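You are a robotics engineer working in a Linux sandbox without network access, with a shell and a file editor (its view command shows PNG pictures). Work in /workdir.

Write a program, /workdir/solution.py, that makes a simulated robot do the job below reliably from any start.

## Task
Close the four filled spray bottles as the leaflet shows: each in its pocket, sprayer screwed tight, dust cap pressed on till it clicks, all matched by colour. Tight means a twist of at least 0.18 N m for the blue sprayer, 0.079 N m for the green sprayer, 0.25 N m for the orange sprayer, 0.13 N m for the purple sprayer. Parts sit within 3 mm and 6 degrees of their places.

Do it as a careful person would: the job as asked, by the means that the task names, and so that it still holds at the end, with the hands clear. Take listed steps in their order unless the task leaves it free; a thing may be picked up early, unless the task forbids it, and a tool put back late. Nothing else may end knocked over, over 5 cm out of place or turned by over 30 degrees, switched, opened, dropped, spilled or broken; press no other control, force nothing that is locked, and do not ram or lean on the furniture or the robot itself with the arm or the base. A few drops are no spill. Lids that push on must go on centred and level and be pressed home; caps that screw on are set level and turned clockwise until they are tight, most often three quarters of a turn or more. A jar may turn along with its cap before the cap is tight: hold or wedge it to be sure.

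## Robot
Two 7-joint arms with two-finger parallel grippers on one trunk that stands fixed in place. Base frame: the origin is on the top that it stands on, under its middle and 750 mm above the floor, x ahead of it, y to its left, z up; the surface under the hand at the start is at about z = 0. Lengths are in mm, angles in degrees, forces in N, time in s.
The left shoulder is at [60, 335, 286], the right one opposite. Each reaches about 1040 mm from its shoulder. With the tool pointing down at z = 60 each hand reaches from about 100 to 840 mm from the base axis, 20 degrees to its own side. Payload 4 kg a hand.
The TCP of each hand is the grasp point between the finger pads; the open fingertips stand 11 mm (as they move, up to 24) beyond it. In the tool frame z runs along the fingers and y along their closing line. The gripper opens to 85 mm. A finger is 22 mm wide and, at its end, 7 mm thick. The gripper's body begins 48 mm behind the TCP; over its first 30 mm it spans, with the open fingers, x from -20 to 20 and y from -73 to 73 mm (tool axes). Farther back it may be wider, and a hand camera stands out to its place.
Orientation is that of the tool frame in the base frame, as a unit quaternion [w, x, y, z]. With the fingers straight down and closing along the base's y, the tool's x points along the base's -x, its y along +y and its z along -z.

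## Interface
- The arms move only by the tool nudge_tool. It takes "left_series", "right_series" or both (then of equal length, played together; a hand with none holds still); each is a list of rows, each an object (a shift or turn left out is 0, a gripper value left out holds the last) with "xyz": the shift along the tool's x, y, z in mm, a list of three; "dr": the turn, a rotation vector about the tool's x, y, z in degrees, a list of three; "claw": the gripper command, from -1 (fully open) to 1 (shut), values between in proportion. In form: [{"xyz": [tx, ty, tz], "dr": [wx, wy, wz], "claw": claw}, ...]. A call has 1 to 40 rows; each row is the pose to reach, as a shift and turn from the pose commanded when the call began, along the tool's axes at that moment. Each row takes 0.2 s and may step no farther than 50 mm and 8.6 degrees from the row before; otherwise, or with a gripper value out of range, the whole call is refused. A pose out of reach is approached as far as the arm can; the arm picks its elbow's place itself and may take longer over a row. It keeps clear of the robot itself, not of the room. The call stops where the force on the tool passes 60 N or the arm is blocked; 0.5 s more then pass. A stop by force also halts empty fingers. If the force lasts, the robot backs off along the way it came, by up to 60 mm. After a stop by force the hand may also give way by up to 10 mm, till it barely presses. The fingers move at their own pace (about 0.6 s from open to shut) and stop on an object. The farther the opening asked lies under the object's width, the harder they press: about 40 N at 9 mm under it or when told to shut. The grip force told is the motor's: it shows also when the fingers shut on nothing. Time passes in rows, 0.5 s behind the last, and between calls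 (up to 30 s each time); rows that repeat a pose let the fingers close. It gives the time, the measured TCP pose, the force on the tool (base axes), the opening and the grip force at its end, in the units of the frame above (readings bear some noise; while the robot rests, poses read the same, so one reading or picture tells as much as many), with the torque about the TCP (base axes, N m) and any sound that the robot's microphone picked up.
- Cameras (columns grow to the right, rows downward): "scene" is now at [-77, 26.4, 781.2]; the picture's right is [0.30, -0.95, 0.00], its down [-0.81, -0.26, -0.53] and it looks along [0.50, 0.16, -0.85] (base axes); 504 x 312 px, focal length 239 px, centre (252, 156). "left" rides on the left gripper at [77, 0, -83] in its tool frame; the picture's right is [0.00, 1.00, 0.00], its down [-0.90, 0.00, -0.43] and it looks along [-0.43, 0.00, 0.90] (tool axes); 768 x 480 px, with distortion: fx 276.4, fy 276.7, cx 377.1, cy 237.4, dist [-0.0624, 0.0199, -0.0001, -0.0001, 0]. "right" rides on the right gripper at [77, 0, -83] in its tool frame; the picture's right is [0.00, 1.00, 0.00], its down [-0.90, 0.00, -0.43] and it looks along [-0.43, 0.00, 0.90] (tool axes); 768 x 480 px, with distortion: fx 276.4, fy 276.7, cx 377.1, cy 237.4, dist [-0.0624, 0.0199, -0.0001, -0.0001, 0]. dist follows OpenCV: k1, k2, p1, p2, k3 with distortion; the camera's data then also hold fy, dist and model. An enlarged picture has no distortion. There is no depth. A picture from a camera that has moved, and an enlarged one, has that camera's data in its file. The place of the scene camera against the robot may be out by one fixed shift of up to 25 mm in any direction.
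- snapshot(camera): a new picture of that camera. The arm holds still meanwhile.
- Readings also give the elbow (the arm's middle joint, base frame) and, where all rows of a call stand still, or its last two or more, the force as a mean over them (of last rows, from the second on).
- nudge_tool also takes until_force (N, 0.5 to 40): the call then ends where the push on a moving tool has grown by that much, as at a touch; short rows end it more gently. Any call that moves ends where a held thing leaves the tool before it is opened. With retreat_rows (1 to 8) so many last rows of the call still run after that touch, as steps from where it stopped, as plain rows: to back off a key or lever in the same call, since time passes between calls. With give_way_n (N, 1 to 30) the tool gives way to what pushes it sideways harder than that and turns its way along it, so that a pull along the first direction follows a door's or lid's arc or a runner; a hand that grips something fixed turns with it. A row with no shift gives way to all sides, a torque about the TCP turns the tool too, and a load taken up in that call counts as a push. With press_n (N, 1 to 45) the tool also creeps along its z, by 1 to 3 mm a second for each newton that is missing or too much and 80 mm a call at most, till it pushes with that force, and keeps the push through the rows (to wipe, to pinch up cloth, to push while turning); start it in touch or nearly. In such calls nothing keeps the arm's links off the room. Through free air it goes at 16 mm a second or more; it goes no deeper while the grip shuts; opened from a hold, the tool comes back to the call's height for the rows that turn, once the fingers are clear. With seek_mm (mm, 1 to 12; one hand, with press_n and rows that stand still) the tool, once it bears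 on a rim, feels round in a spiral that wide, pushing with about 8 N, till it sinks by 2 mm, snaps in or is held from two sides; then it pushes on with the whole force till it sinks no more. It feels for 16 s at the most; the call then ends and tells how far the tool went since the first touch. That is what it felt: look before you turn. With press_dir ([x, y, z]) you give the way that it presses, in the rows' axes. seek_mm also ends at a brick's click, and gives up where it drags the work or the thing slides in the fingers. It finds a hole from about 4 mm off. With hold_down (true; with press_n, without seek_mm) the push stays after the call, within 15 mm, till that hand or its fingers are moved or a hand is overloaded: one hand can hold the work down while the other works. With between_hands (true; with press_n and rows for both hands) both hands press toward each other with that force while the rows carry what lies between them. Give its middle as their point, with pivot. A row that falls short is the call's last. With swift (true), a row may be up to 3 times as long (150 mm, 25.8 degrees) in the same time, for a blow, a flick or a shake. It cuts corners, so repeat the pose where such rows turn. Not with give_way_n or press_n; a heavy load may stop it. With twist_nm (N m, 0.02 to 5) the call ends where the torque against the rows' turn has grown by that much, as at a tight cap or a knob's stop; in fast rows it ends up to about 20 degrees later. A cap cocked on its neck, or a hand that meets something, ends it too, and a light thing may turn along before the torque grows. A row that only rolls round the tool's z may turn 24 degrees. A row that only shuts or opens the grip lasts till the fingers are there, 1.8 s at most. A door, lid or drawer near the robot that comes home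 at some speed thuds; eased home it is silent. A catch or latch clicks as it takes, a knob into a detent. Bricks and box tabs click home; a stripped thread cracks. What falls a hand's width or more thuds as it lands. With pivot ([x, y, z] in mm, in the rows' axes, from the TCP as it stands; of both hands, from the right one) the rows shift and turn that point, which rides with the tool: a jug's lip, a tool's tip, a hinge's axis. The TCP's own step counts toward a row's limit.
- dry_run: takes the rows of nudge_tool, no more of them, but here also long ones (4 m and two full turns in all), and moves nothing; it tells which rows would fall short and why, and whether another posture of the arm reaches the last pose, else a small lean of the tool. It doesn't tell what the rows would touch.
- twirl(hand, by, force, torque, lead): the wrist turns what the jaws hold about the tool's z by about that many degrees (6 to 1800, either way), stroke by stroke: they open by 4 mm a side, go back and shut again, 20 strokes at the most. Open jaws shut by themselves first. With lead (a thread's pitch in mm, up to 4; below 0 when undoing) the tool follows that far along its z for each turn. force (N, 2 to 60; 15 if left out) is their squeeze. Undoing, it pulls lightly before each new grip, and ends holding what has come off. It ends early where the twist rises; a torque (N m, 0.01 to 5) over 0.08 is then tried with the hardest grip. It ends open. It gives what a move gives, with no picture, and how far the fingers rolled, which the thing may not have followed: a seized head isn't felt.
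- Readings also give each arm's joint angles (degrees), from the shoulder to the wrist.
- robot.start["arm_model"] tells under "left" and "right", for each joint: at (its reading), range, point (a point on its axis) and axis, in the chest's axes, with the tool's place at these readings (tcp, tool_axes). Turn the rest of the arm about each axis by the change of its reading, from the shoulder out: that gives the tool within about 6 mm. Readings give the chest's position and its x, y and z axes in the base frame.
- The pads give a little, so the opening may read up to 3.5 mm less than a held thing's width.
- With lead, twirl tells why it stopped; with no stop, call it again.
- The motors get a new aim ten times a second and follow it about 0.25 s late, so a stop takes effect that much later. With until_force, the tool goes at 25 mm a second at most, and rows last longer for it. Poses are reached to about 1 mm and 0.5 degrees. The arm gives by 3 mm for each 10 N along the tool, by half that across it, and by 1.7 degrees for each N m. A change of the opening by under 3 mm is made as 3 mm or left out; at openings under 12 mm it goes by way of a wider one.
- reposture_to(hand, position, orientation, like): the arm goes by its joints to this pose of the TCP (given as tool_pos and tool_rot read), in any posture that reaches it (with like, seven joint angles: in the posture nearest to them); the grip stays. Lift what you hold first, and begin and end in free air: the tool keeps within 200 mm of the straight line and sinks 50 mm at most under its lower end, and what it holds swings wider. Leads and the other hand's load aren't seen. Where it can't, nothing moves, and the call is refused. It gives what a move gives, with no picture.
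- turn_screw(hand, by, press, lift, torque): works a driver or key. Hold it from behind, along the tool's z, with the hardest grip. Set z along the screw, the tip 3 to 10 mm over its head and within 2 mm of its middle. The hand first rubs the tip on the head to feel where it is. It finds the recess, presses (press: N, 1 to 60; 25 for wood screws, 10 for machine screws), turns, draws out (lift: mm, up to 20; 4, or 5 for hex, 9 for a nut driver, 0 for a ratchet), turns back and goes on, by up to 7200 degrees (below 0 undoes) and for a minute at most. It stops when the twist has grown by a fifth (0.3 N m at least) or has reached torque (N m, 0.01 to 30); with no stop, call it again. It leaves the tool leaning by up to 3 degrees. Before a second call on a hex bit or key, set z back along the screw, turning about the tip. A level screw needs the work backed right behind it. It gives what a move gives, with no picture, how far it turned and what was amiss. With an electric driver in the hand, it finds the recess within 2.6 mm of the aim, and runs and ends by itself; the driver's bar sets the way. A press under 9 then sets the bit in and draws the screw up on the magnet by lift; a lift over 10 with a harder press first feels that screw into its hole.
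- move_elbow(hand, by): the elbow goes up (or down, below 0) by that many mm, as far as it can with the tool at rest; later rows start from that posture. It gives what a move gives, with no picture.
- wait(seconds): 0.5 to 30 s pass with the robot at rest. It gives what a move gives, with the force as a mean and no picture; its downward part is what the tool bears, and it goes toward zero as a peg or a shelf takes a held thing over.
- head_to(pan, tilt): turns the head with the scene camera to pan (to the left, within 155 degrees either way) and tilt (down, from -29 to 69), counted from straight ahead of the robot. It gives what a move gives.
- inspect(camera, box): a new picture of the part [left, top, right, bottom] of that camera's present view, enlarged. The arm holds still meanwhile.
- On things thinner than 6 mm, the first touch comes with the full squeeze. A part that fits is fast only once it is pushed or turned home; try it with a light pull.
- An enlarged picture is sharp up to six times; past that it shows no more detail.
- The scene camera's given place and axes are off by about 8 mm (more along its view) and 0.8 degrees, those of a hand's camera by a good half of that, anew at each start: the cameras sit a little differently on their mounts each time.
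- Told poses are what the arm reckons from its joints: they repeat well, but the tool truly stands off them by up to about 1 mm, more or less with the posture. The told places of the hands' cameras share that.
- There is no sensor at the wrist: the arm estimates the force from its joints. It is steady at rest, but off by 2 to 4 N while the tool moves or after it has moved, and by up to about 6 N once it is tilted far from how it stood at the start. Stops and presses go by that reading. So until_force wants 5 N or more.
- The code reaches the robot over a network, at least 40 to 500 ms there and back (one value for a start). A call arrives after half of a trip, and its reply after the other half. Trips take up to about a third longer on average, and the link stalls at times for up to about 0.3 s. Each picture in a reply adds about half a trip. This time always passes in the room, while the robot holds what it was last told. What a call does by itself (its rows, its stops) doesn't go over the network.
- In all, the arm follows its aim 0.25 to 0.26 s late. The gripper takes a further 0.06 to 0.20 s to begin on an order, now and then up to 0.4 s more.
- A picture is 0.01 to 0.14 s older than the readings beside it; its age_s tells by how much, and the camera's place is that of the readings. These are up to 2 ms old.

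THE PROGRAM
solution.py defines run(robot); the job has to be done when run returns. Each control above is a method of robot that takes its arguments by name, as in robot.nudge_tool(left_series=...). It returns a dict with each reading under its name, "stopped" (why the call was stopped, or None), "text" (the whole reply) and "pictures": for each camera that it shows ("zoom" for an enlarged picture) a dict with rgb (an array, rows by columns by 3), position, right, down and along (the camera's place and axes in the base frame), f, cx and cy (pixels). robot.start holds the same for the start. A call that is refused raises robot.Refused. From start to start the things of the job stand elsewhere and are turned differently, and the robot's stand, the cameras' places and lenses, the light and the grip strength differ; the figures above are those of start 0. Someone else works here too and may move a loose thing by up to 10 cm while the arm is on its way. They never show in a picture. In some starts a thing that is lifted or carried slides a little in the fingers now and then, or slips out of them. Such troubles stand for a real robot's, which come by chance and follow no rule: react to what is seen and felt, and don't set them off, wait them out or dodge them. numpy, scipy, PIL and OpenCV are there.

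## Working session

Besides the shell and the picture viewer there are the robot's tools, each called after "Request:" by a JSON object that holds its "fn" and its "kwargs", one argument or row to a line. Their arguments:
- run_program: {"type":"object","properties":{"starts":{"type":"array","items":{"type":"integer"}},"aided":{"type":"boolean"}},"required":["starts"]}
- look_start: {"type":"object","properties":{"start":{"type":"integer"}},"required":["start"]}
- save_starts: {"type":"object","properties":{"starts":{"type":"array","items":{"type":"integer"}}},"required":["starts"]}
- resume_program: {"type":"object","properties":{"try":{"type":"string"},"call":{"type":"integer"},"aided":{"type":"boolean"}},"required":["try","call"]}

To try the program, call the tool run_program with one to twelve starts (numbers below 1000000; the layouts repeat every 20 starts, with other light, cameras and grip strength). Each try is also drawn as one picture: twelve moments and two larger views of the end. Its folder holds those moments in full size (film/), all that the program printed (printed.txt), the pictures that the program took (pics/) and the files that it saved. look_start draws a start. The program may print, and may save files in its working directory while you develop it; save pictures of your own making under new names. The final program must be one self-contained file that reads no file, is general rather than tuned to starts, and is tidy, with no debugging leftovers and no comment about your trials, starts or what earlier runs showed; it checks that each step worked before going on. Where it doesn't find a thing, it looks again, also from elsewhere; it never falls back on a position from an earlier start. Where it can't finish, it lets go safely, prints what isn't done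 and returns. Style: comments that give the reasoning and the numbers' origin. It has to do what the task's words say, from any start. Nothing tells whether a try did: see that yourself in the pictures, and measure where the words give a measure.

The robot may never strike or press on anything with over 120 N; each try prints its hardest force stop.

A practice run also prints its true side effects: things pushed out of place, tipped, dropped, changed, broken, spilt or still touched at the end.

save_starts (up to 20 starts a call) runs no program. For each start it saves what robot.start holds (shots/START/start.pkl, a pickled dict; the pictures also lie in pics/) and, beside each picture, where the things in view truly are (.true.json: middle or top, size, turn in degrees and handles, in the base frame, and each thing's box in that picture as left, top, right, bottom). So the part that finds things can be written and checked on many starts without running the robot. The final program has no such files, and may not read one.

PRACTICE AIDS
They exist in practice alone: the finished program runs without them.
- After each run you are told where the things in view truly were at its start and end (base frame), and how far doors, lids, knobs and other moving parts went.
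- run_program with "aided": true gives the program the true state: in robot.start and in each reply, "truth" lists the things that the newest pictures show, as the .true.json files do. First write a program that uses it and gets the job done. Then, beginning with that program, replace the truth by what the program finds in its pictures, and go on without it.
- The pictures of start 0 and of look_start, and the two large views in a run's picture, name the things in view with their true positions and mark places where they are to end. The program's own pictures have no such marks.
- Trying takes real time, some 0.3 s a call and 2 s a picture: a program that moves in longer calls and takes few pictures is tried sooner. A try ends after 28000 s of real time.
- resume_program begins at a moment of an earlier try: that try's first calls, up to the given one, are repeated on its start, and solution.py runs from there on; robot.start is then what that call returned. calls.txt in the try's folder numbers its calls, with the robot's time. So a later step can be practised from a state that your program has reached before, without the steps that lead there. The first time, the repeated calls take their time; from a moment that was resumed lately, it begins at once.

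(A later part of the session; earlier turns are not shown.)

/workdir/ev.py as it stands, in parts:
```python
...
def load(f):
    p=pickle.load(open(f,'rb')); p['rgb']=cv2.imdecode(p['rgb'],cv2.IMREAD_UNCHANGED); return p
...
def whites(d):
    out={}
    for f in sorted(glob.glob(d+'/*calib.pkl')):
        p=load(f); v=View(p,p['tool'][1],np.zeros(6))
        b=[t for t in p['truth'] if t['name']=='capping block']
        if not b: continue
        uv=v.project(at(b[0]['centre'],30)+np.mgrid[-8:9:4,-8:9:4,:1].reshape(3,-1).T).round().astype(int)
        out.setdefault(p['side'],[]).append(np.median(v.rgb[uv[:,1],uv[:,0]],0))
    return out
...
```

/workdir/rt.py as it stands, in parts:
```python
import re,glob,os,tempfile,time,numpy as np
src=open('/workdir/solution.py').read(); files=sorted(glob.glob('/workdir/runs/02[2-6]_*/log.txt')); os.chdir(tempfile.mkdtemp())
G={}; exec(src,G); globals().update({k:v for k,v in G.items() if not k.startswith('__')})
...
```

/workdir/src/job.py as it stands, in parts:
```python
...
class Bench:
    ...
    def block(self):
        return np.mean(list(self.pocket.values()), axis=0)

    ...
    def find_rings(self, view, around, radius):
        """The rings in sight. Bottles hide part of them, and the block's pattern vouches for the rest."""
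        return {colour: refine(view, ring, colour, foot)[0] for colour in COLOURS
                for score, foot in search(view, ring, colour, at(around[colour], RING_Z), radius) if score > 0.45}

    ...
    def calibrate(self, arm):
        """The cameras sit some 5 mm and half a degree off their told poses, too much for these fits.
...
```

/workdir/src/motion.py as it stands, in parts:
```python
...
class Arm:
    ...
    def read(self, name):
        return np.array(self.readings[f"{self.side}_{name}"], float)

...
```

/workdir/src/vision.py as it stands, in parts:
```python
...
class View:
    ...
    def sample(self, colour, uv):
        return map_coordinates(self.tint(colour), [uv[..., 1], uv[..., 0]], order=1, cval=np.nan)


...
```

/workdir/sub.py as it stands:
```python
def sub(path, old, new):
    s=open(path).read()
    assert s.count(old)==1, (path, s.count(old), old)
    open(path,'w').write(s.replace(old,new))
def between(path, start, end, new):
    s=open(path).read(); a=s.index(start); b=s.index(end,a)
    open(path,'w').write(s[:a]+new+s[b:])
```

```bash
        """Note where the parts of one kind stand. One that stays unseen is sought again when its turn comes."""
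        around, poses = self.viewpoints(kind)
        for pos, heading in poses:
            missing = [colour for colour in colours if (kind, colour) not in self.place]
            if not missing:
                return
            with suppress(Setback):
                self.use(arm)
                view = self.look_from(pos, heading)
                for colour in missing:
                    foot = self.find(view, kind, colour, around, 220.0)
                    if foot is not None:
                        self.place[kind, colour] = foot

    def survey_rack(self, kind, colours):
        """Survey a row of the rack. Gives its colours from the far end on: the hand leans out that way."""
        self.survey(self.left, kind, colours)
        row = np.array([foot[:2] for (k, _), foot in self.place.items() if k == kind])
        if len(row) > 1:
            self.row = wrap(2 * bearing(np.linalg.svd(row - row.mean(0))[2][0])) / 2
        return sorted(colours, key=lambda colour: -self.place.get((kind, colour), (0.0,))[0])

    def locate(self, kind, colour):
        """A waiting part's foot. If it was moved or has fallen, it is sought on all levels that it could
        stand on; only on the right one do two views agree on its place."""
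        if (kind, colour) in self.place:
            return self.place[kind, colour]
        arm, (around, poses) = self.active, self.viewpoints(kind)
        sightings = []
        for pos, heading in poses:
            arm.go(at(arm.pos, max(arm.pos[2], HOVER_Z)))
            view = self.look_from(pos, heading)
            seen = [self.find(view, kind, colour, at(around, z), 300.0) for z in LEVELS[kind]]
            pairs = [(a, b) for old in sightings for a, b in zip(old, seen) if a is not None and b is not None]
            sightings.append(seen)
            best = min(pairs, key=lambda pair: span(*pair), default=None)
            if best and span(*best) < 5.0:
                note("RELOCATED", kind, colour, best, truth_error(kind, colour, np.mean(best, axis=0)))  # dev
                return np.mean(best, axis=0)
        raise Setback(f"the {kind} is nowhere to be seen standing")

    def find_in_place(self, kind, colour, z):
        """The foot of a part that sits in or over its pocket, looked for from three sides, or None."""
        self.use_for(colour)
        for heading in (95.0, 20.0, -60.0):
            pocket = self.pocket[colour]
            self.active.go(at(pocket, 180.0), heading, 0.0, width=40.0, hold=2)
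            if kind == "bottle":  # its band shows only from the side
                self.active.go(at(pocket + 35.0 * toward(heading), 150.0), hold=2)
            view = self.look()
            foot = self.find(view, kind, colour, at(pocket, z), 10.0)
            if foot is not None and span(foot, pocket) < 4.5:
                return foot
            self.track_block(view)
        return None


# ------------------------------------------------------------------------------------- the job

TIGHT = {"blue": 0.18, "green": 0.079, "orange": 0.25, "purple": 0.13}  # from the task
PRESS = 28.0  # the push while screwing: it holds the bottle by friction and the block on the bench
TRIES = 4  # of each step


class Job(Bench):
    """The leaflet's steps."""

    def __init__(self, robot):
        super().__init__(robot)
        self.load = None
        self.seated = set()  # colours whose bottle stands in its pocket
        self.brought = set()  # (kind, colour) that may be in place even though the step had a setback
        self.hole = {}  # where each sprayer was taken from
        self.strokes = dict.fromkeys(COLOURS, 0)  # half turns made on each sprayer
        self.first_grip = {}  # the hand's height on each sprayer before any turn

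    def prepare(self):
        self.find_block()
        self.calibrate(self.right)
        self.make_room()
        self.calibrate(self.left)

    def make_room(self):
        """An upright right hand needs 145 mm between its pocket and the left shoulder. If the block is
        nearer, it is drawn forward by the wall between its far pockets: 42 mm at most, as 5 cm are allowed."""
        def room(by):
            return min(span(p + (by, 0.0, 0.0), SHOULDER["left"]) for p in self.pocket.values())

        if room(0.0) > 143.0:
            return
        by = next((d for d in range(8, 42) if room(d) > 148.0), 42)
        a, b = sorted(self.pocket.values(), key=lambda p: -p[0])[:2]
        wall, heading = (a + b) / 2, wrap(2 * (bearing(a - b) + 90.0)) / 2
        arm = self.use(self.right)
        arm.go(at(wall, 150.0), heading, 0.0, width=48.0)  # the wall is some 33 mm thick
        arm.go(at(wall, RING_Z + TIP + 8.5), hold=2)
        arm.go(at(wall, FLOOR_Z + TIP + 6.5), until_force=10.0)
        arm.grip(30.0)
        arm.shift((by, 0.0, 0.0), rows=8, hold=1)
        arm.grip(46.0)
        arm.shift(60.0 * UP, rows=3)
        self.pocket = {colour: p + (by, 0.0, 0.0) for colour, p in self.pocket.items()}
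        self.track_block(self.look_from(at(self.block, HOVER_Z), heading))

    # Taking and placing

    def take(self, kind, colour, foot, heading, lean, grasp, hover):
        """Grip a part with the TCP at `grasp` from its foot, after a last look from `hover` beyond that."""
        arm, above = self.active, foot + grasp + hover
        self.place.pop((kind, colour), None)
        arm.go(at(above, max(above[2], min(arm.pos[2], 200.0))), heading, lean, width=OPENING[kind])
        arm.raise_elbow()
        arm.go(above, heading, lean, hold=2)
        foot = self.find(self.look(), kind, colour, foot, 16.0)
        if foot is None:
            raise Setback(f"the {kind} is not where it was")
        arm.go(at(foot + grasp, above[2] - 15.0), heading, lean, hold=2)
        if arm.go(foot + grasp, heading, lean, step=10.0, until_force=8.0):
            raise Setback(f"the fingers met something beside the {kind}")
        if abs(arm.grip(SQUEEZE[kind]) - SIZE[kind]) > 3.0:
            raise Setback(f"the fingers missed the {kind}")
        load = Load(arm, kind, colour, foot, lean)
        if not load.measure(self.look(), lifted=False):
            raise Setback(f"the {kind} does not sit in the fingers as it should")
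        self.load = load
        return load

    def take_from_rack(self, kind, colour, tips_z, end_z):
        """Grip across the row, with the fingertips `tips_z` over the foot. Gives the load and the heading
        to have at its pocket, where the foot ends at `end_z`."""
        self.use(self.left)
        foot, pocket = self.locate(kind, colour), self.pocket[colour]
        heading = bearing(pocket - SHOULDER["left"])
        # The rack and the pockets are close to the shoulder: lean the wrist out until the arm need not
        # fold fully at either end. The part stays upright, as it is gripped with that lean.
        ends = ((foot + tips_z * UP, self.row), (at(pocket, end_z + tips_z - 10.0), heading))
        for lean in np.arange(0.0, 28.0, 2.0):
            wrists = [tips - (TIP + WRIST) * frame(h, lean)[:, 2] for tips, h in ends]
            if all(np.linalg.norm(wrist - SHOULDER["left"]) > FOLDED + 13.0 for wrist in wrists):
                break
        # Leaned fingers go higher, for their low corner, and farther across, so their pads stay on the part.
        x, _, z = frame(self.row, lean).T
        grasp = (tips_z + 7.0 * np.sin(np.radians(lean))) * UP - TIP * z - 0.18 * lean * x
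        return self.take(kind, colour, foot, self.row, float(lean), grasp, 50.0 * UP), heading

    def release(self, rise):
        load, self.load = self.load, None
        load.arm.grip(OPENING[load.kind] - 2.0)
        load.arm.shift(rise * UP, rows=3)

    def confirm(self, kind, colour, foot):
        seen = self.find(self.look(), kind, colour, foot, 10.0)
        if seen is None or span(seen, foot) > 4.0:
            raise Setback("it is not to be seen in its place")

    def arrived(self, kind, colour, z):
        """After a setback at the pocket, see whether the part got there all the same."""
        if (kind, colour) in self.brought and self.find_in_place(kind, colour, z) is not None:
            return True
        self.brought.discard((kind, colour))
        return False

    # Step 1: the bottles

    def bottles(self):
        """Where bottles stand."""
        waiting = {colour: foot for (kind, colour), foot in self.place.items() if kind == "bottle"}
        return waiting | {colour: self.pocket[colour] for colour in self.seated}

    def bottle_order(self):
        """The order with the shortest ways in which, if possible, no open bottle is lifted over another."""
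        def way(order):
            standing, total = self.bottles(), 0.0
            for colour in order:
                start, end = standing.pop(colour, self.pocket[colour]), self.pocket[colour]
                corner = route(start, end, standing.values())
                total += 1000.0 if corner is None else span(start, corner) + span(corner, end)
                standing[colour] = end
            return total
        return min(permutations(COLOURS), key=way)

    def seat_bottle(self, colour):
        if not self.arrived("bottle", colour, FLOOR_Z):
            self.fetch_bottle(colour)
        self.seated.add(colour)

    def fetch_bottle(self, colour):
        arm = self.use_for(colour)
        foot = self.locate("bottle", colour)
        others = [p for c, p in self.bottles().items() if c != colour]

        def finger_room(heading):
            half = 55.0 * toward(heading + 90.0)
            return min([40.0] + [gap(p, foot - half, foot + half) for p in others])

        # It is gripped 62 mm up, where the hand clears its neck, and carried just over the block's top.
        heading, low = max((90.0, 70.0, 110.0, 45.0, 20.0), key=finger_room), RING_Z + 12.0
        load = self.take("bottle", colour, foot, heading, 0.0, 62.0 * UP, 75.0 * UP + 45.0 * toward(heading))
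        load.carry(at(load.foot, low), step=12.0)
        view = self.look()
        load.measure(view)
        for other in set(COLOURS) - self.seated - {colour}:  # one may have been moved into the way
            seen = self.find(view, "bottle", other, at((load.foot + self.pocket[colour]) / 2, TRAY_Z), 130.0)
            if seen is not None and span(seen, self.place.get(("bottle", other), (0.0, 0.0))) > 15.0:
                self.place["bottle", other] = seen
        # At the pocket the heading is 45, so that the fingers open along a diagonal, clear of the neighbours.
        for _ in range(3):
            pocket = self.pocket[colour]
            corner = route(load.foot, pocket, self.bottles().values())
            note("ROUTE", colour, load.foot, corner, pocket)  # dev
            if corner is None:
                load.carry(at(load.foot, CLEAR_Z["bottle"]), step=18.0)
                load.carry(at(pocket, CLEAR_Z["bottle"]), 45.0, step=20.0)
            elif gap(corner, load.foot, pocket) > 1.0:
                load.carry(at(corner, low), (arm.heading + 45.0) / 2, step=18.0, hold=0)
            load.carry(at(pocket, low), 45.0, step=18.0, hold=2)
            view = self.look()
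            load.measure(view)
            seen = self.find_pocket(view, colour)
            if span(seen, pocket) < 6.0:
                break
        else:
            raise Setback("the pocket keeps moving")
        self.brought.add(("bottle", colour))
        load.feel_in(seen, RING_Z + 1.0, FLOOR_Z, 2.5)
        self.release(60.0)
        arm.go(at(seen + 35.0 * toward(45.0), 150.0), hold=2)
        self.confirm("bottle", colour, at(seen, FLOOR_Z))

    # Step 2: the sprayers

    def set_sprayer(self, colour):
        if self.arrived("sprayer", colour, SET_ON_Z):
            return
        if colour in self.hole:
            self.recover_sprayer(colour)
        load, heading = self.take_from_rack("sprayer", colour, 3.5, SET_ON_Z)
        start = self.hole[colour] = load.origin
        # Draw it out along the curve of its tube, which would otherwise catch under the rack's top.
        load.carry(start + TUBE / 2 * UP, step=12.0, hold=0)
        load.carry(start + (TUBE + 8.0) * UP - BEND / 2 * toward(self.row - 90.0), step=10.0, hold=0)
        load.carry(at(start, CLEAR_Z["sprayer"]), step=25.0)
        for _ in range(3):
            pocket = self.pocket[colour]
            load.carry(at(pocket - BEND * toward(heading - 90.0), CLEAR_Z["sprayer"]), heading, step=25.0, hold=2)
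            view = self.look()
            load.measure(view)
            neck = self.find_pocket(view, colour)
            if span(neck, pocket) < 6.0:
                break
        else:
            raise Setback("the pocket keeps moving")
        self.brought.add(("sprayer", colour))
        self.thread_tube(load, neck, heading - 90.0)
        # The bottle has play in its pocket, so the last millimetres go by the bottle itself.
        view = self.look()
        load.measure(view)
        seen = self.find(view, "bottle", colour, at(neck, FLOOR_Z), 6.0)
        neck = neck if seen is None else seen
        load.hook_on(neck)
        self.release(55.0)
        self.confirm("sprayer", colour, at(neck, SET_ON_Z))

    def thread_tube(self, load, neck, curve):
        """Aim the tube's end into the mouth, then centre the collar on the way down. The clear tube
        hardly shows, so if it meets the bottle, the other ways that it could curve are tried."""
        above = NECK_Z + TUBE + 8.0
        for turn in (0, 60, -60, 120, -120, 180):
            aim = neck - BEND * toward(curve + turn)
            load.carry(at(aim, above), step=15.0, hold=2)
            if not (load.carry(at(aim, above - 16.0), step=4.0, hold=0, until_force=TOUCH)
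                    or load.carry(at(neck, NECK_Z + TUBE / 2 - 2.0), step=5.0, hold=0, until_force=TOUCH)):
                load.carry(at(neck, NECK_Z + 5.0), step=5.0, hold=2, until_force=TOUCH)
                return
            load.carry(at(load.foot, above), step=10.0)
        raise Setback("the tube would not go into the neck")

    def recover_sprayer(self, colour):
        """A sprayer that fell back may hang askew with its tube in its hole: stand it up and note its place."""
        self.use(self.left)
        hole = self.hole[colour]
        for _ in range(4):
            views = [self.look_from(at(hole[:2] + (45.0, -60.0), 240.0), -50.0),
                     self.look_from(at(hole[:2] + (25.0, 0.0), 235.0), 0.0)]
            foot, lean, quality = find_leaning(views, colour, hole)
            note("ASKEW", colour, foot - hole, lean, round(quality, 2), TRUE.get(colour + " sprayer"))  # dev
            if quality < SURE:
                return
            if np.linalg.norm(lean) < 6.0:
                self.place["sprayer", colour] = at(foot, RACK_Z)
                return
            self.stand_up(hole, foot, lean)

    def stand_up(self, hole, foot, lean):
        """Grip the leaning collar and turn it upright over its hole, or as far as the arm can: from a
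        moderate lean it drops upright by itself."""
        arm, out = self.left, bearing(hole - SHOULDER["left"])
        buttons = [hole + side * 50.0 * toward(self.row) + 41.0 * UP for side in (1, -1)]  # of its neighbours

        def fingertips(rot):
            """7 mm past the collar's middle, but with the lowest corner above the rack."""
            tips = foot + (COLLAR / 2 + 1.0) * tipping(lean)[:, 2] + 7.0 * rot[:, 2]
            return at(tips, max(tips[2], RACK_Z + 1.5 + np.abs(rot[2, :2]) @ (11.0, 24.0)))

        def strain(rot):
            """Under 1 where camera and linkage stay over the rack's parts, the last joint short of its
            stop, the arm unfolded and the wrist off the wall."""
            heading, tool_lean, bank = angles(rot)
            wrist = hole - (TIP + WRIST) * rot[:, 2]
            return max(np.hypot(tool_lean, bank) / 35.0, tool_lean / 25.0, abs(bank) / 12.0,
                       abs(wrap(heading - out)) / 150.0, wrist[1] / 540.0,
                       (FOLDED + 7.0) / np.linalg.norm(wrist - SHOULDER["left"]))

        def crowding(rot):
            """Under 1 where the open fingers, 22 mm wide, pass the neighbours' buttons by 10 mm."""
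            seen = np.abs((buttons - fingertips(rot)) @ rot)
            return 10.0 / np.hypot(np.maximum(seen[:, 0] - 11.0, 0.1), np.maximum(seen[:, 1] - 26.0, 0.1)).min()

        def go(pos, rot, **options):
            heading, tool_lean, bank = angles(rot)
            return arm.go(pos, out + wrap(heading - out), tool_lean, bank, **options)

        grips = [frame(h, tool_lean) for h in range(0, 360, 10) for tool_lean in range(-50, 51, 10)]
        for rest in np.outer((0.0, 0.25, 0.5, 0.75), lean):
            turns = [(tipping(lean) @ grip, tipping(rest) @ grip) for grip in grips]
            costs = [max(strain(first), crowding(first), strain(last)) for first, last in turns]
            if min(costs) < 1.0:
                break
        else:
            raise Setback("the sprayer hangs askew, out of the fingers' reach")
        first, last = turns[np.argmin(costs)]
        pos = fingertips(first) - TIP * first[:, 2]
        note("STANDUP", rest, angles(first), angles(last), round(min(costs), 2))  # dev
        go(pos - 40.0 * first[:, 2] + 40.0 * UP, first, width=36.0)
        go(pos - 40.0 * first[:, 2], first, hold=2)
        # The force reading drifts by up to 6 N as the tool tilts, hence the higher limits.
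        if not go(pos, first, step=8.0, until_force=9.0) and arm.grip(SQUEEZE["sprayer"]) > STEP - 4.0:
            over = hole + (2.0 + 11.0 * np.sin(np.radians(np.linalg.norm(rest)))) * UP
            go(over + last @ first.T @ (arm.pos - foot), last, step=4.0, until_force=12.0)
            arm.grip(36.0)
        arm.shift(-45.0 * arm.rot[:, 2], rows=4)
        arm.shift(40.0 * UP, rows=2)

    def screw(self, colour):
        """The thread takes a turn and a quarter, 3.1 mm a turn. Three half turns run it down, with
        some to spare, and then it is tightened. If that fails, it gets one more of each."""
        def collar_z():
            return max(SET_ON_Z - 1.55 * self.strokes[colour], SCREWED_Z)

        foot = self.find_in_place("sprayer", colour, collar_z())
        if foot is None:
            raise Setback("the sprayer does not sit on its bottle")
        arm, idle, tight = self.active, [], False
        yaw_note(self.robot, arm, colour)  # dev
        for last in [False] * (3 - self.strokes[colour]) + [True, False, True]:
            self.grip_step(at(foot, collar_z()))
            idle.append(arm.twist)  # what the twist reads with no load on
            sunk = self.first_grip.setdefault(colour, arm.pos[2]) - arm.pos[2]
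            if last:
                # A crossed thread resists as well, but then the collar has not come down.
                twist = self.tighten(colour, foot, np.mean(idle))
                tight = twist >= TIGHT[colour] and sunk > (SET_ON_Z - SCREWED_Z) / 2
            else:
                rolls = [{"dr": [0.0, 0.0, angle]} for angle in np.linspace(20.0, 180.0, 9)]
                arm.play([{}] * 3 + rolls + rolls[-1:], press_n=PRESS)
                self.strokes[colour] += 1
            arm.ease_off()
            arm.grip(40.0)
            idle.append(arm.twist)
            note("STROKE", colour, self.strokes[colour], last, tight, round(sunk, 1), np.round(idle, 2))  # dev
            if tight:
                arm.go(at(foot, 180.0), None, 0.0, step=25.0)
                return
            # Turn back with the fingers' linkage lifted over the neighbours' buttons.
            arm.go(at(foot, 138.0), None, 0.0, hold=0)
            arm.go(at(foot, 138.0), 95.0, 0.0, hold=0)
            arm.raise_elbow()
        raise Setback("it did not get tight")

    def grip_step(self, foot):
        """Grip the step above the collar: there the fingertips bear on the collar and can push without
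        slipping or touching the button. The width tells if they caught the collar or the button instead."""
        arm, tips = self.active, foot[2] + COLLAR + 1.2
        for _ in range(4):
            arm.go(at(foot, tips + TIP), 95.0, 0.0, width=40.0, step=15.0, hold=2)
            width = arm.grip(0.0)
            if abs(width - STEP) < 1.5:
                return
            arm.grip(40.0)
            tips += 2.0 if width > STEP else -2.0
        raise Setback("the fingers found no hold on the sprayer")

    def tighten(self, colour, centre, idle):
        """Give the last twist, and tell how large it got.

        Pressed down, a bottle still spins at some 0.12 N m, and there is no room for a second hand.
        So it is wedged: leaned toward the block's middle, it jams in its pocket from about 7 degrees on."""
        arm, need, inward = self.active, TIGHT[colour], toward(bearing(self.block - centre))

        def turn_to(heading, lean):
            aim = centre + (arm.pos[2] - FLOOR_Z) * np.tan(np.radians(lean)) * inward
            xyz = arm.rot.T @ at(aim - arm.pos, 0.0)
            dr = Rotation.from_matrix(arm.rot.T @ tipping(lean * inward) @ frame(heading)).as_rotvec(degrees=True)
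            n = 2 + int(np.linalg.norm(dr) / 5.0)
            arm.play([{"xyz": (xyz * k / n).tolist(), "dr": (dr * k / n).tolist()} for k in range(1, n + 1)],
                     press_n=PRESS)

        arm.press(PRESS)
        turn_to(85.0, 4.0)
        lean, twists, twist = 6.0, [], 0.0
        for heading in np.linspace(78.0, 1.0, 12):
            turn_to(heading, lean)
            # One reading scatters by 0.1 N m: take means of four, and go on until well past the need.
            twists.append(arm.twist - idle)
            twist = max(twist, sum(twists[-4:]) / 4)
            note("TWIST", colour, round(lean, 1), round(twists[-1], 2), arm.read("force"), "z", arm.pos[2])  # dev
            yaw_note(self.robot, arm, colour)  # dev
            if twist > need + 0.2:
                break
            # More twist wants more wedge, but from about 15 N sideways the loose block begins to slide.
            side = np.hypot(*arm.read("force")[:2])
            lean = min(lean + 0.7 * (side < 11.0) - 0.4 * (side > 14.0), 7.5 + 8.0 * need)
        turn_to(heading, 0.0)
        note("TIGHT", colour, round(twist, 2), round(idle, 2), arm.pos[2])  # dev
        return twist

    # Step 3: the caps

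    def set_cap(self, colour):
        if not self.arrived("capped sprayer", colour, SCREWED_Z):
            self.fetch_cap(colour)
        if not self.readings["snapped"]:
            self.push_cap(colour)
        note("CAP", colour, self.readings["snapped"], TRUE.get(colour + " dust cap"))  # dev
        if not self.readings["snapped"]:
            raise Setback("it did not click")

    def fetch_cap(self, colour):
        load, heading = self.take_from_rack("cap", colour, 10.0, CAPPED_Z)
        load.carry(at(load.foot, CLEAR_Z["cap"]), step=18.0)
        for _ in range(3):
            load.carry(at(self.pocket[colour], CLEAR_Z["cap"] + 20.0), heading, step=25.0, hold=2)
            view = self.look()
            load.measure(view)
            foot = self.find(view, "sprayer", colour, at(self.pocket[colour], SCREWED_Z), 10.0)
            if foot is not None:
                break
            self.track_block(view)
        else:
            raise Setback("the sprayer is not to be seen")
        self.readings["snapped"] = False
        self.brought.add(("capped sprayer", colour))
        load.feel_in(foot, SCREWED_Z + 43.0, CAPPED_Z, 1.5)
        load.fitted = True
        for force in (16.0, 24.0):  # within what push fits take, and under the 30 N that work the button
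            if not self.readings["snapped"]:
                load.arm.press(force, rows=6)
        load.arm.ease_off()
        self.release(50.0)
        self.confirm("capped sprayer", colour, foot)

    def push_cap(self, colour):
        """Press on its top with shut fingers, for a cap that slid in the grip instead of clicking."""
        foot = self.find_in_place("capped sprayer", colour, SCREWED_Z)
        if foot is None:
            raise Setback("the cap does not sit on its sprayer")
        arm, top = self.active, at(foot, CAPPED_Z + 28.5 + TIP)
        arm.grip(0.0)
        arm.go(top + 10.0 * UP, hold=2)
        arm.go(top - 4.0 * UP, step=3.0, until_force=TOUCH)
        arm.press(26.0, rows=7)
        arm.ease_off()
        arm.go(top + 35.0 * UP, width=36.0, hold=2)

    # The whole

    def let_go(self):
        """After a setback: put back what is held, stop pushing, open and rise clear."""
        arm, load, self.load = self.active or self.left, self.load, None
        with suppress(Setback):
            if load and load.held and not load.fitted:
                load.put_back()
            elif arm.read("force")[2] > 8.0:
                arm.ease_off()
        with suppress(Setback):
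            arm.grip(max(arm.width + 14.0, 30.0))
            arm.go(at(arm.pos, max(arm.pos[2], HOVER_Z)), step=20.0)

    def attempt(self, what, step, *arguments):
        for _ in range(TRIES):
            try:
                step(*arguments)
                return True
            except Setback as why:
                reason = why
                note("SETBACK", what, why)  # dev
                self.let_go()
        print(f"Not done: {what} ({reason}), nor the steps that follow on it.")
        return False

    def stage(self, what, step, colours):
        """Do one step for each colour, and give the colours that can go on."""
        return [colour for colour in colours if self.attempt(what.format(colour), step, colour)]

    def do(self):
        if self.attempt("finding the capping block", self.prepare):
            self.survey(self.right, "bottle", COLOURS)
            going = self.stage("the {} bottle into its pocket", self.seat_bottle, self.bottle_order())
            going = self.stage("the {} sprayer onto its bottle", self.set_sprayer, self.survey_rack("sprayer", going))
            going.sort(key=lambda colour: self.arm_for(colour).side)  # saves changes of arm
            going = self.stage("the {} sprayer screwed tight", self.screw, going)
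            going = self.stage("the {} cap pressed on", self.set_cap, self.survey_rack("cap", going))
            if len(going) == len(COLOURS):
                print("All four bottles are closed.")
        with suppress(Setback):
            self.park(self.active or self.left)


def run(robot):
    Job(robot).do()
E
cat > e2.py <<'E'
from sub import *
J='src/job.py'
sub(J,'''    def use_for(self, colour):''','''    def arm_for(self, colour):''')
sub(J,'''        return self.use(self.left if right > 690.0 and left > 235.0 else self.right)''','''        return self.left if right > 690.0 and left > 235.0 else self.right''')
sub(J,'''        self.use_for(colour)
        for heading in (95.0, 20.0, -60.0):
            pocket = self.pocket[colour]
            self.active.go(at(pocket, 180.0), heading, 0.0, width=40.0, hold=2)
            if kind == "bottle":  # its band shows only from the side
                self.active.go(''','''        arm = self.use(self.arm_for(colour))
        for heading in (95.0, 20.0, -60.0):
            pocket = self.pocket[colour]
            arm.go(at(pocket, 180.0), heading, 0.0, width=40.0, hold=2)
            if kind == "bottle":  # its band shows only from the side
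                arm.go(''')
sub(J,'arm = self.use_for(colour)','arm = self.use(self.arm_for(colour))')
sub(J,'''    def look_from(self, pos, heading, width=85.0):
        self.active.go(pos, heading, 0.0, width=width, hold=2)''','''    def look_from(self, pos, heading):
        self.active.go(pos, heading, 0.0, width=85.0, hold=2)''')
# a cap that is on its sprayer is not carried back
sub(J,'''        load.fitted = True
''','''        self.load = None  # from here on it stays, whatever happens
''')
sub(J,' and not load.fitted','')
sub(J,'''    def release(self, rise):
        load, self.load = self.load, None
''','''    def release(self, load, rise):
        self.load = None
''')
for r in ('60.0','55.0','50.0'): sub(J,f'self.release({r})',f'self.release(load, {r})')
sub('src/dev.py','import pickle','import pickle, sys')
sub('src/dev.py',"kind.replace('capped','sprayer')","kind.replace('capped ','')")
E
python3 e2.py && cat > build.sh <<'E'
# sh build.sh -> development build with logging; sh build.sh final -> the tidy program
if [ "$1" = final ]; then cat src/motion.py src/vision.py src/job.py | grep -v '# dev$' > solution.py
else cat src/motion.py src/vision.py src/dev.py src/job.py > solution.py; fi
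E
sed -i "s/J.look=lambda s,arm,name=0:None/J.look=lambda s:None/; s/J.calibrate=lambda s,arm:arm.go/J.calibrate=lambda s,arm:s.use(arm).go/; s/if k=='capped':/if k=='capped sprayer':/" mock.py
sh build.sh && python3 mock.py 5; sh build.sh final; python3 mock.py 1; wc solution.py; awk 'length>120' solution.py
```

```text
All four bottles are closed.
seed 0 t 740 calls 378 [8, 89, 102, 8, 89, 102, 8, 89, 102, 8, 89, 102]
Not done: the green bottle into its pocket (it is not to be seen in its place), nor the steps that follow on it.
Not done: the orange sprayer onto its bottle (the held thing left the tool), nor the steps that follow on it.
Not done: the blue cap pressed on (it would not go in), nor the steps that follow on it.
seed 1 t 2647 calls 1128 [8, 89, 82, 8, 82, 82, 8, 82, 82, 8, 89, 102]
All four bottles are closed.
seed 2 t 1091 calls 512 [8, 89, 102, 8, 89, 102, 8, 89, 102, 8, 89, 102]
Not done: the blue bottle into its pocket (it would not go in), nor the steps that follow on it.
Not done: the orange bottle into its pocket (it would not go in), nor the steps that follow on it.
Not done: the green sprayer onto its bottle (the fingers missed the sprayer), nor the steps that follow on it.
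Not done: the purple cap pressed on (it is not to be seen in its place), nor the steps that follow on it.
seed 3 t 2841 calls 1148 [4, 82, 82, 8, 87, 82, 4, 82, 82, 8, 89, 102]
All four bottles are closed.
seed 4 t 1046 calls 505 [8, 89, 102, 8, 89, 102, 8, 89, 102, 8, 89, 102]
All four bottles are closed.
seed 0 t 740 calls 378 [8, 89, 102, 8, 89, 102, 8, 89, 102, 8, 89, 102]
 1208  7608 60080 solution.py
            return np.concatenate([most * np.tanh(pixels / most), square / 0.1, x[:3] / 3.0, x[3:6] / 0.4, x[14:] / 0.4])
```

```bash
cd /workdir && python3 - <<'E'
from sub import *
sub('src/job.py','''            return np.concatenate([most * np.tanh(pixels / most), square / 0.1, x[:3] / 3.0, x[3:6] / 0.4, x[14:] / 0.4])''','''            priors = [square / 0.1, x[:3] / 3.0, x[3:6] / 0.4, x[14:] / 0.4]
            return np.concatenate([most * np.tanh(pixels / most), *priors])''')
E
sh build.sh final; cat > reg.py <<'E'
import glob,pickle,cv2,numpy as np,random,time
O={}; exec(open('old/src_027/motion.py').read()+open('old/src_027/vision.py').read(),O)
N={}; exec(open('solution.py').read(),N)
def view(G,f):
    p=pickle.load(open(f,'rb')); p['rgb']=cv2.imdecode(p['rgb'],1); return G['View'](p,p['tool'][1],p['mount'],p['gain']),p
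random.seed(1); worst=0
for f in random.sample(glob.glob('runs/026_*/*hover*.pkl')+glob.glob('runs/026_*/*placed*.pkl'),40):
    kind,col=f[:-4].split('_')[-2:]; (vo,p),(vn,_)=view(O,f),view(N,f)
    z={'bottle':4,'sprayer':82,'cap':82,'capped':85}[kind]; a=np.array([*p['tool'][0][:2],z])
    so=O[{'bottle':'band'}.get(kind,kind)]; sn=N['SHAPE'][kind.replace('capped','capped sprayer')]
    ro=[O['judge'](vo,so,col,x) for _,x in O['search'](vo,so,col,a,80,3)]; rn=[N['judge'](vn,sn,col,x) for _,x in N['search'](vn,sn,col,a,80,3)]
    assert len(ro)==len(rn)
    worst=max([worst]+[np.abs(a[0]-b[0]).max()+abs(a[1]-b[1]) for a,b in zip(ro,rn)])
print('find diff',worst)
for d in glob.glob('runs/026_*')[:3]:
    fs=sorted(glob.glob(d+'/*calib.pkl'))[:4]; log=open(d+'/log.txt').read(); print([l for l in log.split('\n') if l.startswith('CALIB')][0][:110])
    class Rb: start={}
    j=N['Job'](Rb); j.use=lambda a:a; it=iter(fs); j.look_from=lambda p,h:view(N,next(it))[0]
    j.pocket=j.find_rings(view(N,glob.glob(d+'/001_*')[0])[0],dict.fromkeys(N['COLOURS'],(280.,220.)),260.)
    j.calibrate(j.right); print('   ',j.gain['right'].round(2),j.mount['right'].round(2),j.block.round(1))
fs=sorted(glob.glob('runs/027_start2/*askew*.pkl'))[:8]
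for a,b in zip(fs[::2],fs[1::2]):
    hole=np.array([415.,400,82]); t=time.time()
    print(O['find_leaning']([view(O,a)[0],view(O,b)[0]],'green',hole)); print(N['find_leaning']([view(N,a)[0],view(N,b)[0]],'green',hole),time.time()-t)
E
python3 reg.py
```

```text
find diff 0
CALIB [1.03 0.97 0.99] right [-1.01 -2.18 -3.81  0.03 -0.25 -0.15] [301.9 220.8  30. ] 16 0.238 [-0.  -0.1 -0.
    [1.03 0.97 0.99] [-1.01 -2.18 -3.81  0.03 -0.25 -0.15] [301.9 220.8  30. ]
CALIB [1.04 0.96 0.91] right [-2.33  1.88  5.29  0.52  0.19 -0.17] [302.2 270.2  30. ] 16 0.267 [-0.1  0.  -0.
    [1.04 0.96 0.91] [-2.33  1.88  5.29  0.52  0.19 -0.17] [302.2 270.2  30. ]
CALIB [1.14 1.13 1.17] right [-2.62  0.27 -6.3  -0.25 -0.36  0.17] [202.8 271.1  30. ] 16 0.211 [-0.2  0.  -0.
    [1.14 1.13 1.17] [-2.62  0.27 -6.3  -0.25 -0.36  0.17] [202.8 271.1  30. ]
(array([404.52420755, 404.58928318,  89.23001185]), array([-52.58305773,   1.64939003,   0.        ]), np.float32(0.93830734))
(array([404.52420755, 404.58928318,  89.23001185]), array([-52.58305773,   1.64939003,   0.        ]), np.float32(0.93830734)) 2.032742977142334
(array([416.77775928, 399.74590748,  82.02562817]), array([ 1.14587887, -0.34768224,  0.        ]), np.float32(0.9979172))
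(array([416.77775928, 399.74590748,  82.02562817]), array([ 1.14587887, -0.34768224,  0.        ]), np.float32(0.9979172)) 1.918266773223877
(array([405.61065099, 399.3291113 ,  90.90367275]), array([-53.04014308,  -8.28259413,   0.        ]), np.float32(0.90940166))
(array([405.61065099, 399.3291113 ,  90.90367275]), array([-53.04014308,  -8.28259413,   0.        ]), np.float32(0.90940166)) 1.9297001361846924
(array([405.2160173 , 397.18558436,  89.45273852]), array([-53.39425517,  -8.50401984,   0.        ]), np.float32(0.90887916))
(array([405.2160173 , 397.18558436,  89.45273852]), array([-53.39425517,  -8.50401984,   0.        ]), np.float32(0.90887916)) 1.930664300918579
```

```bash
cd /workdir && sh build.sh && cp -r src old/src_028
```

```text
(no output)
```

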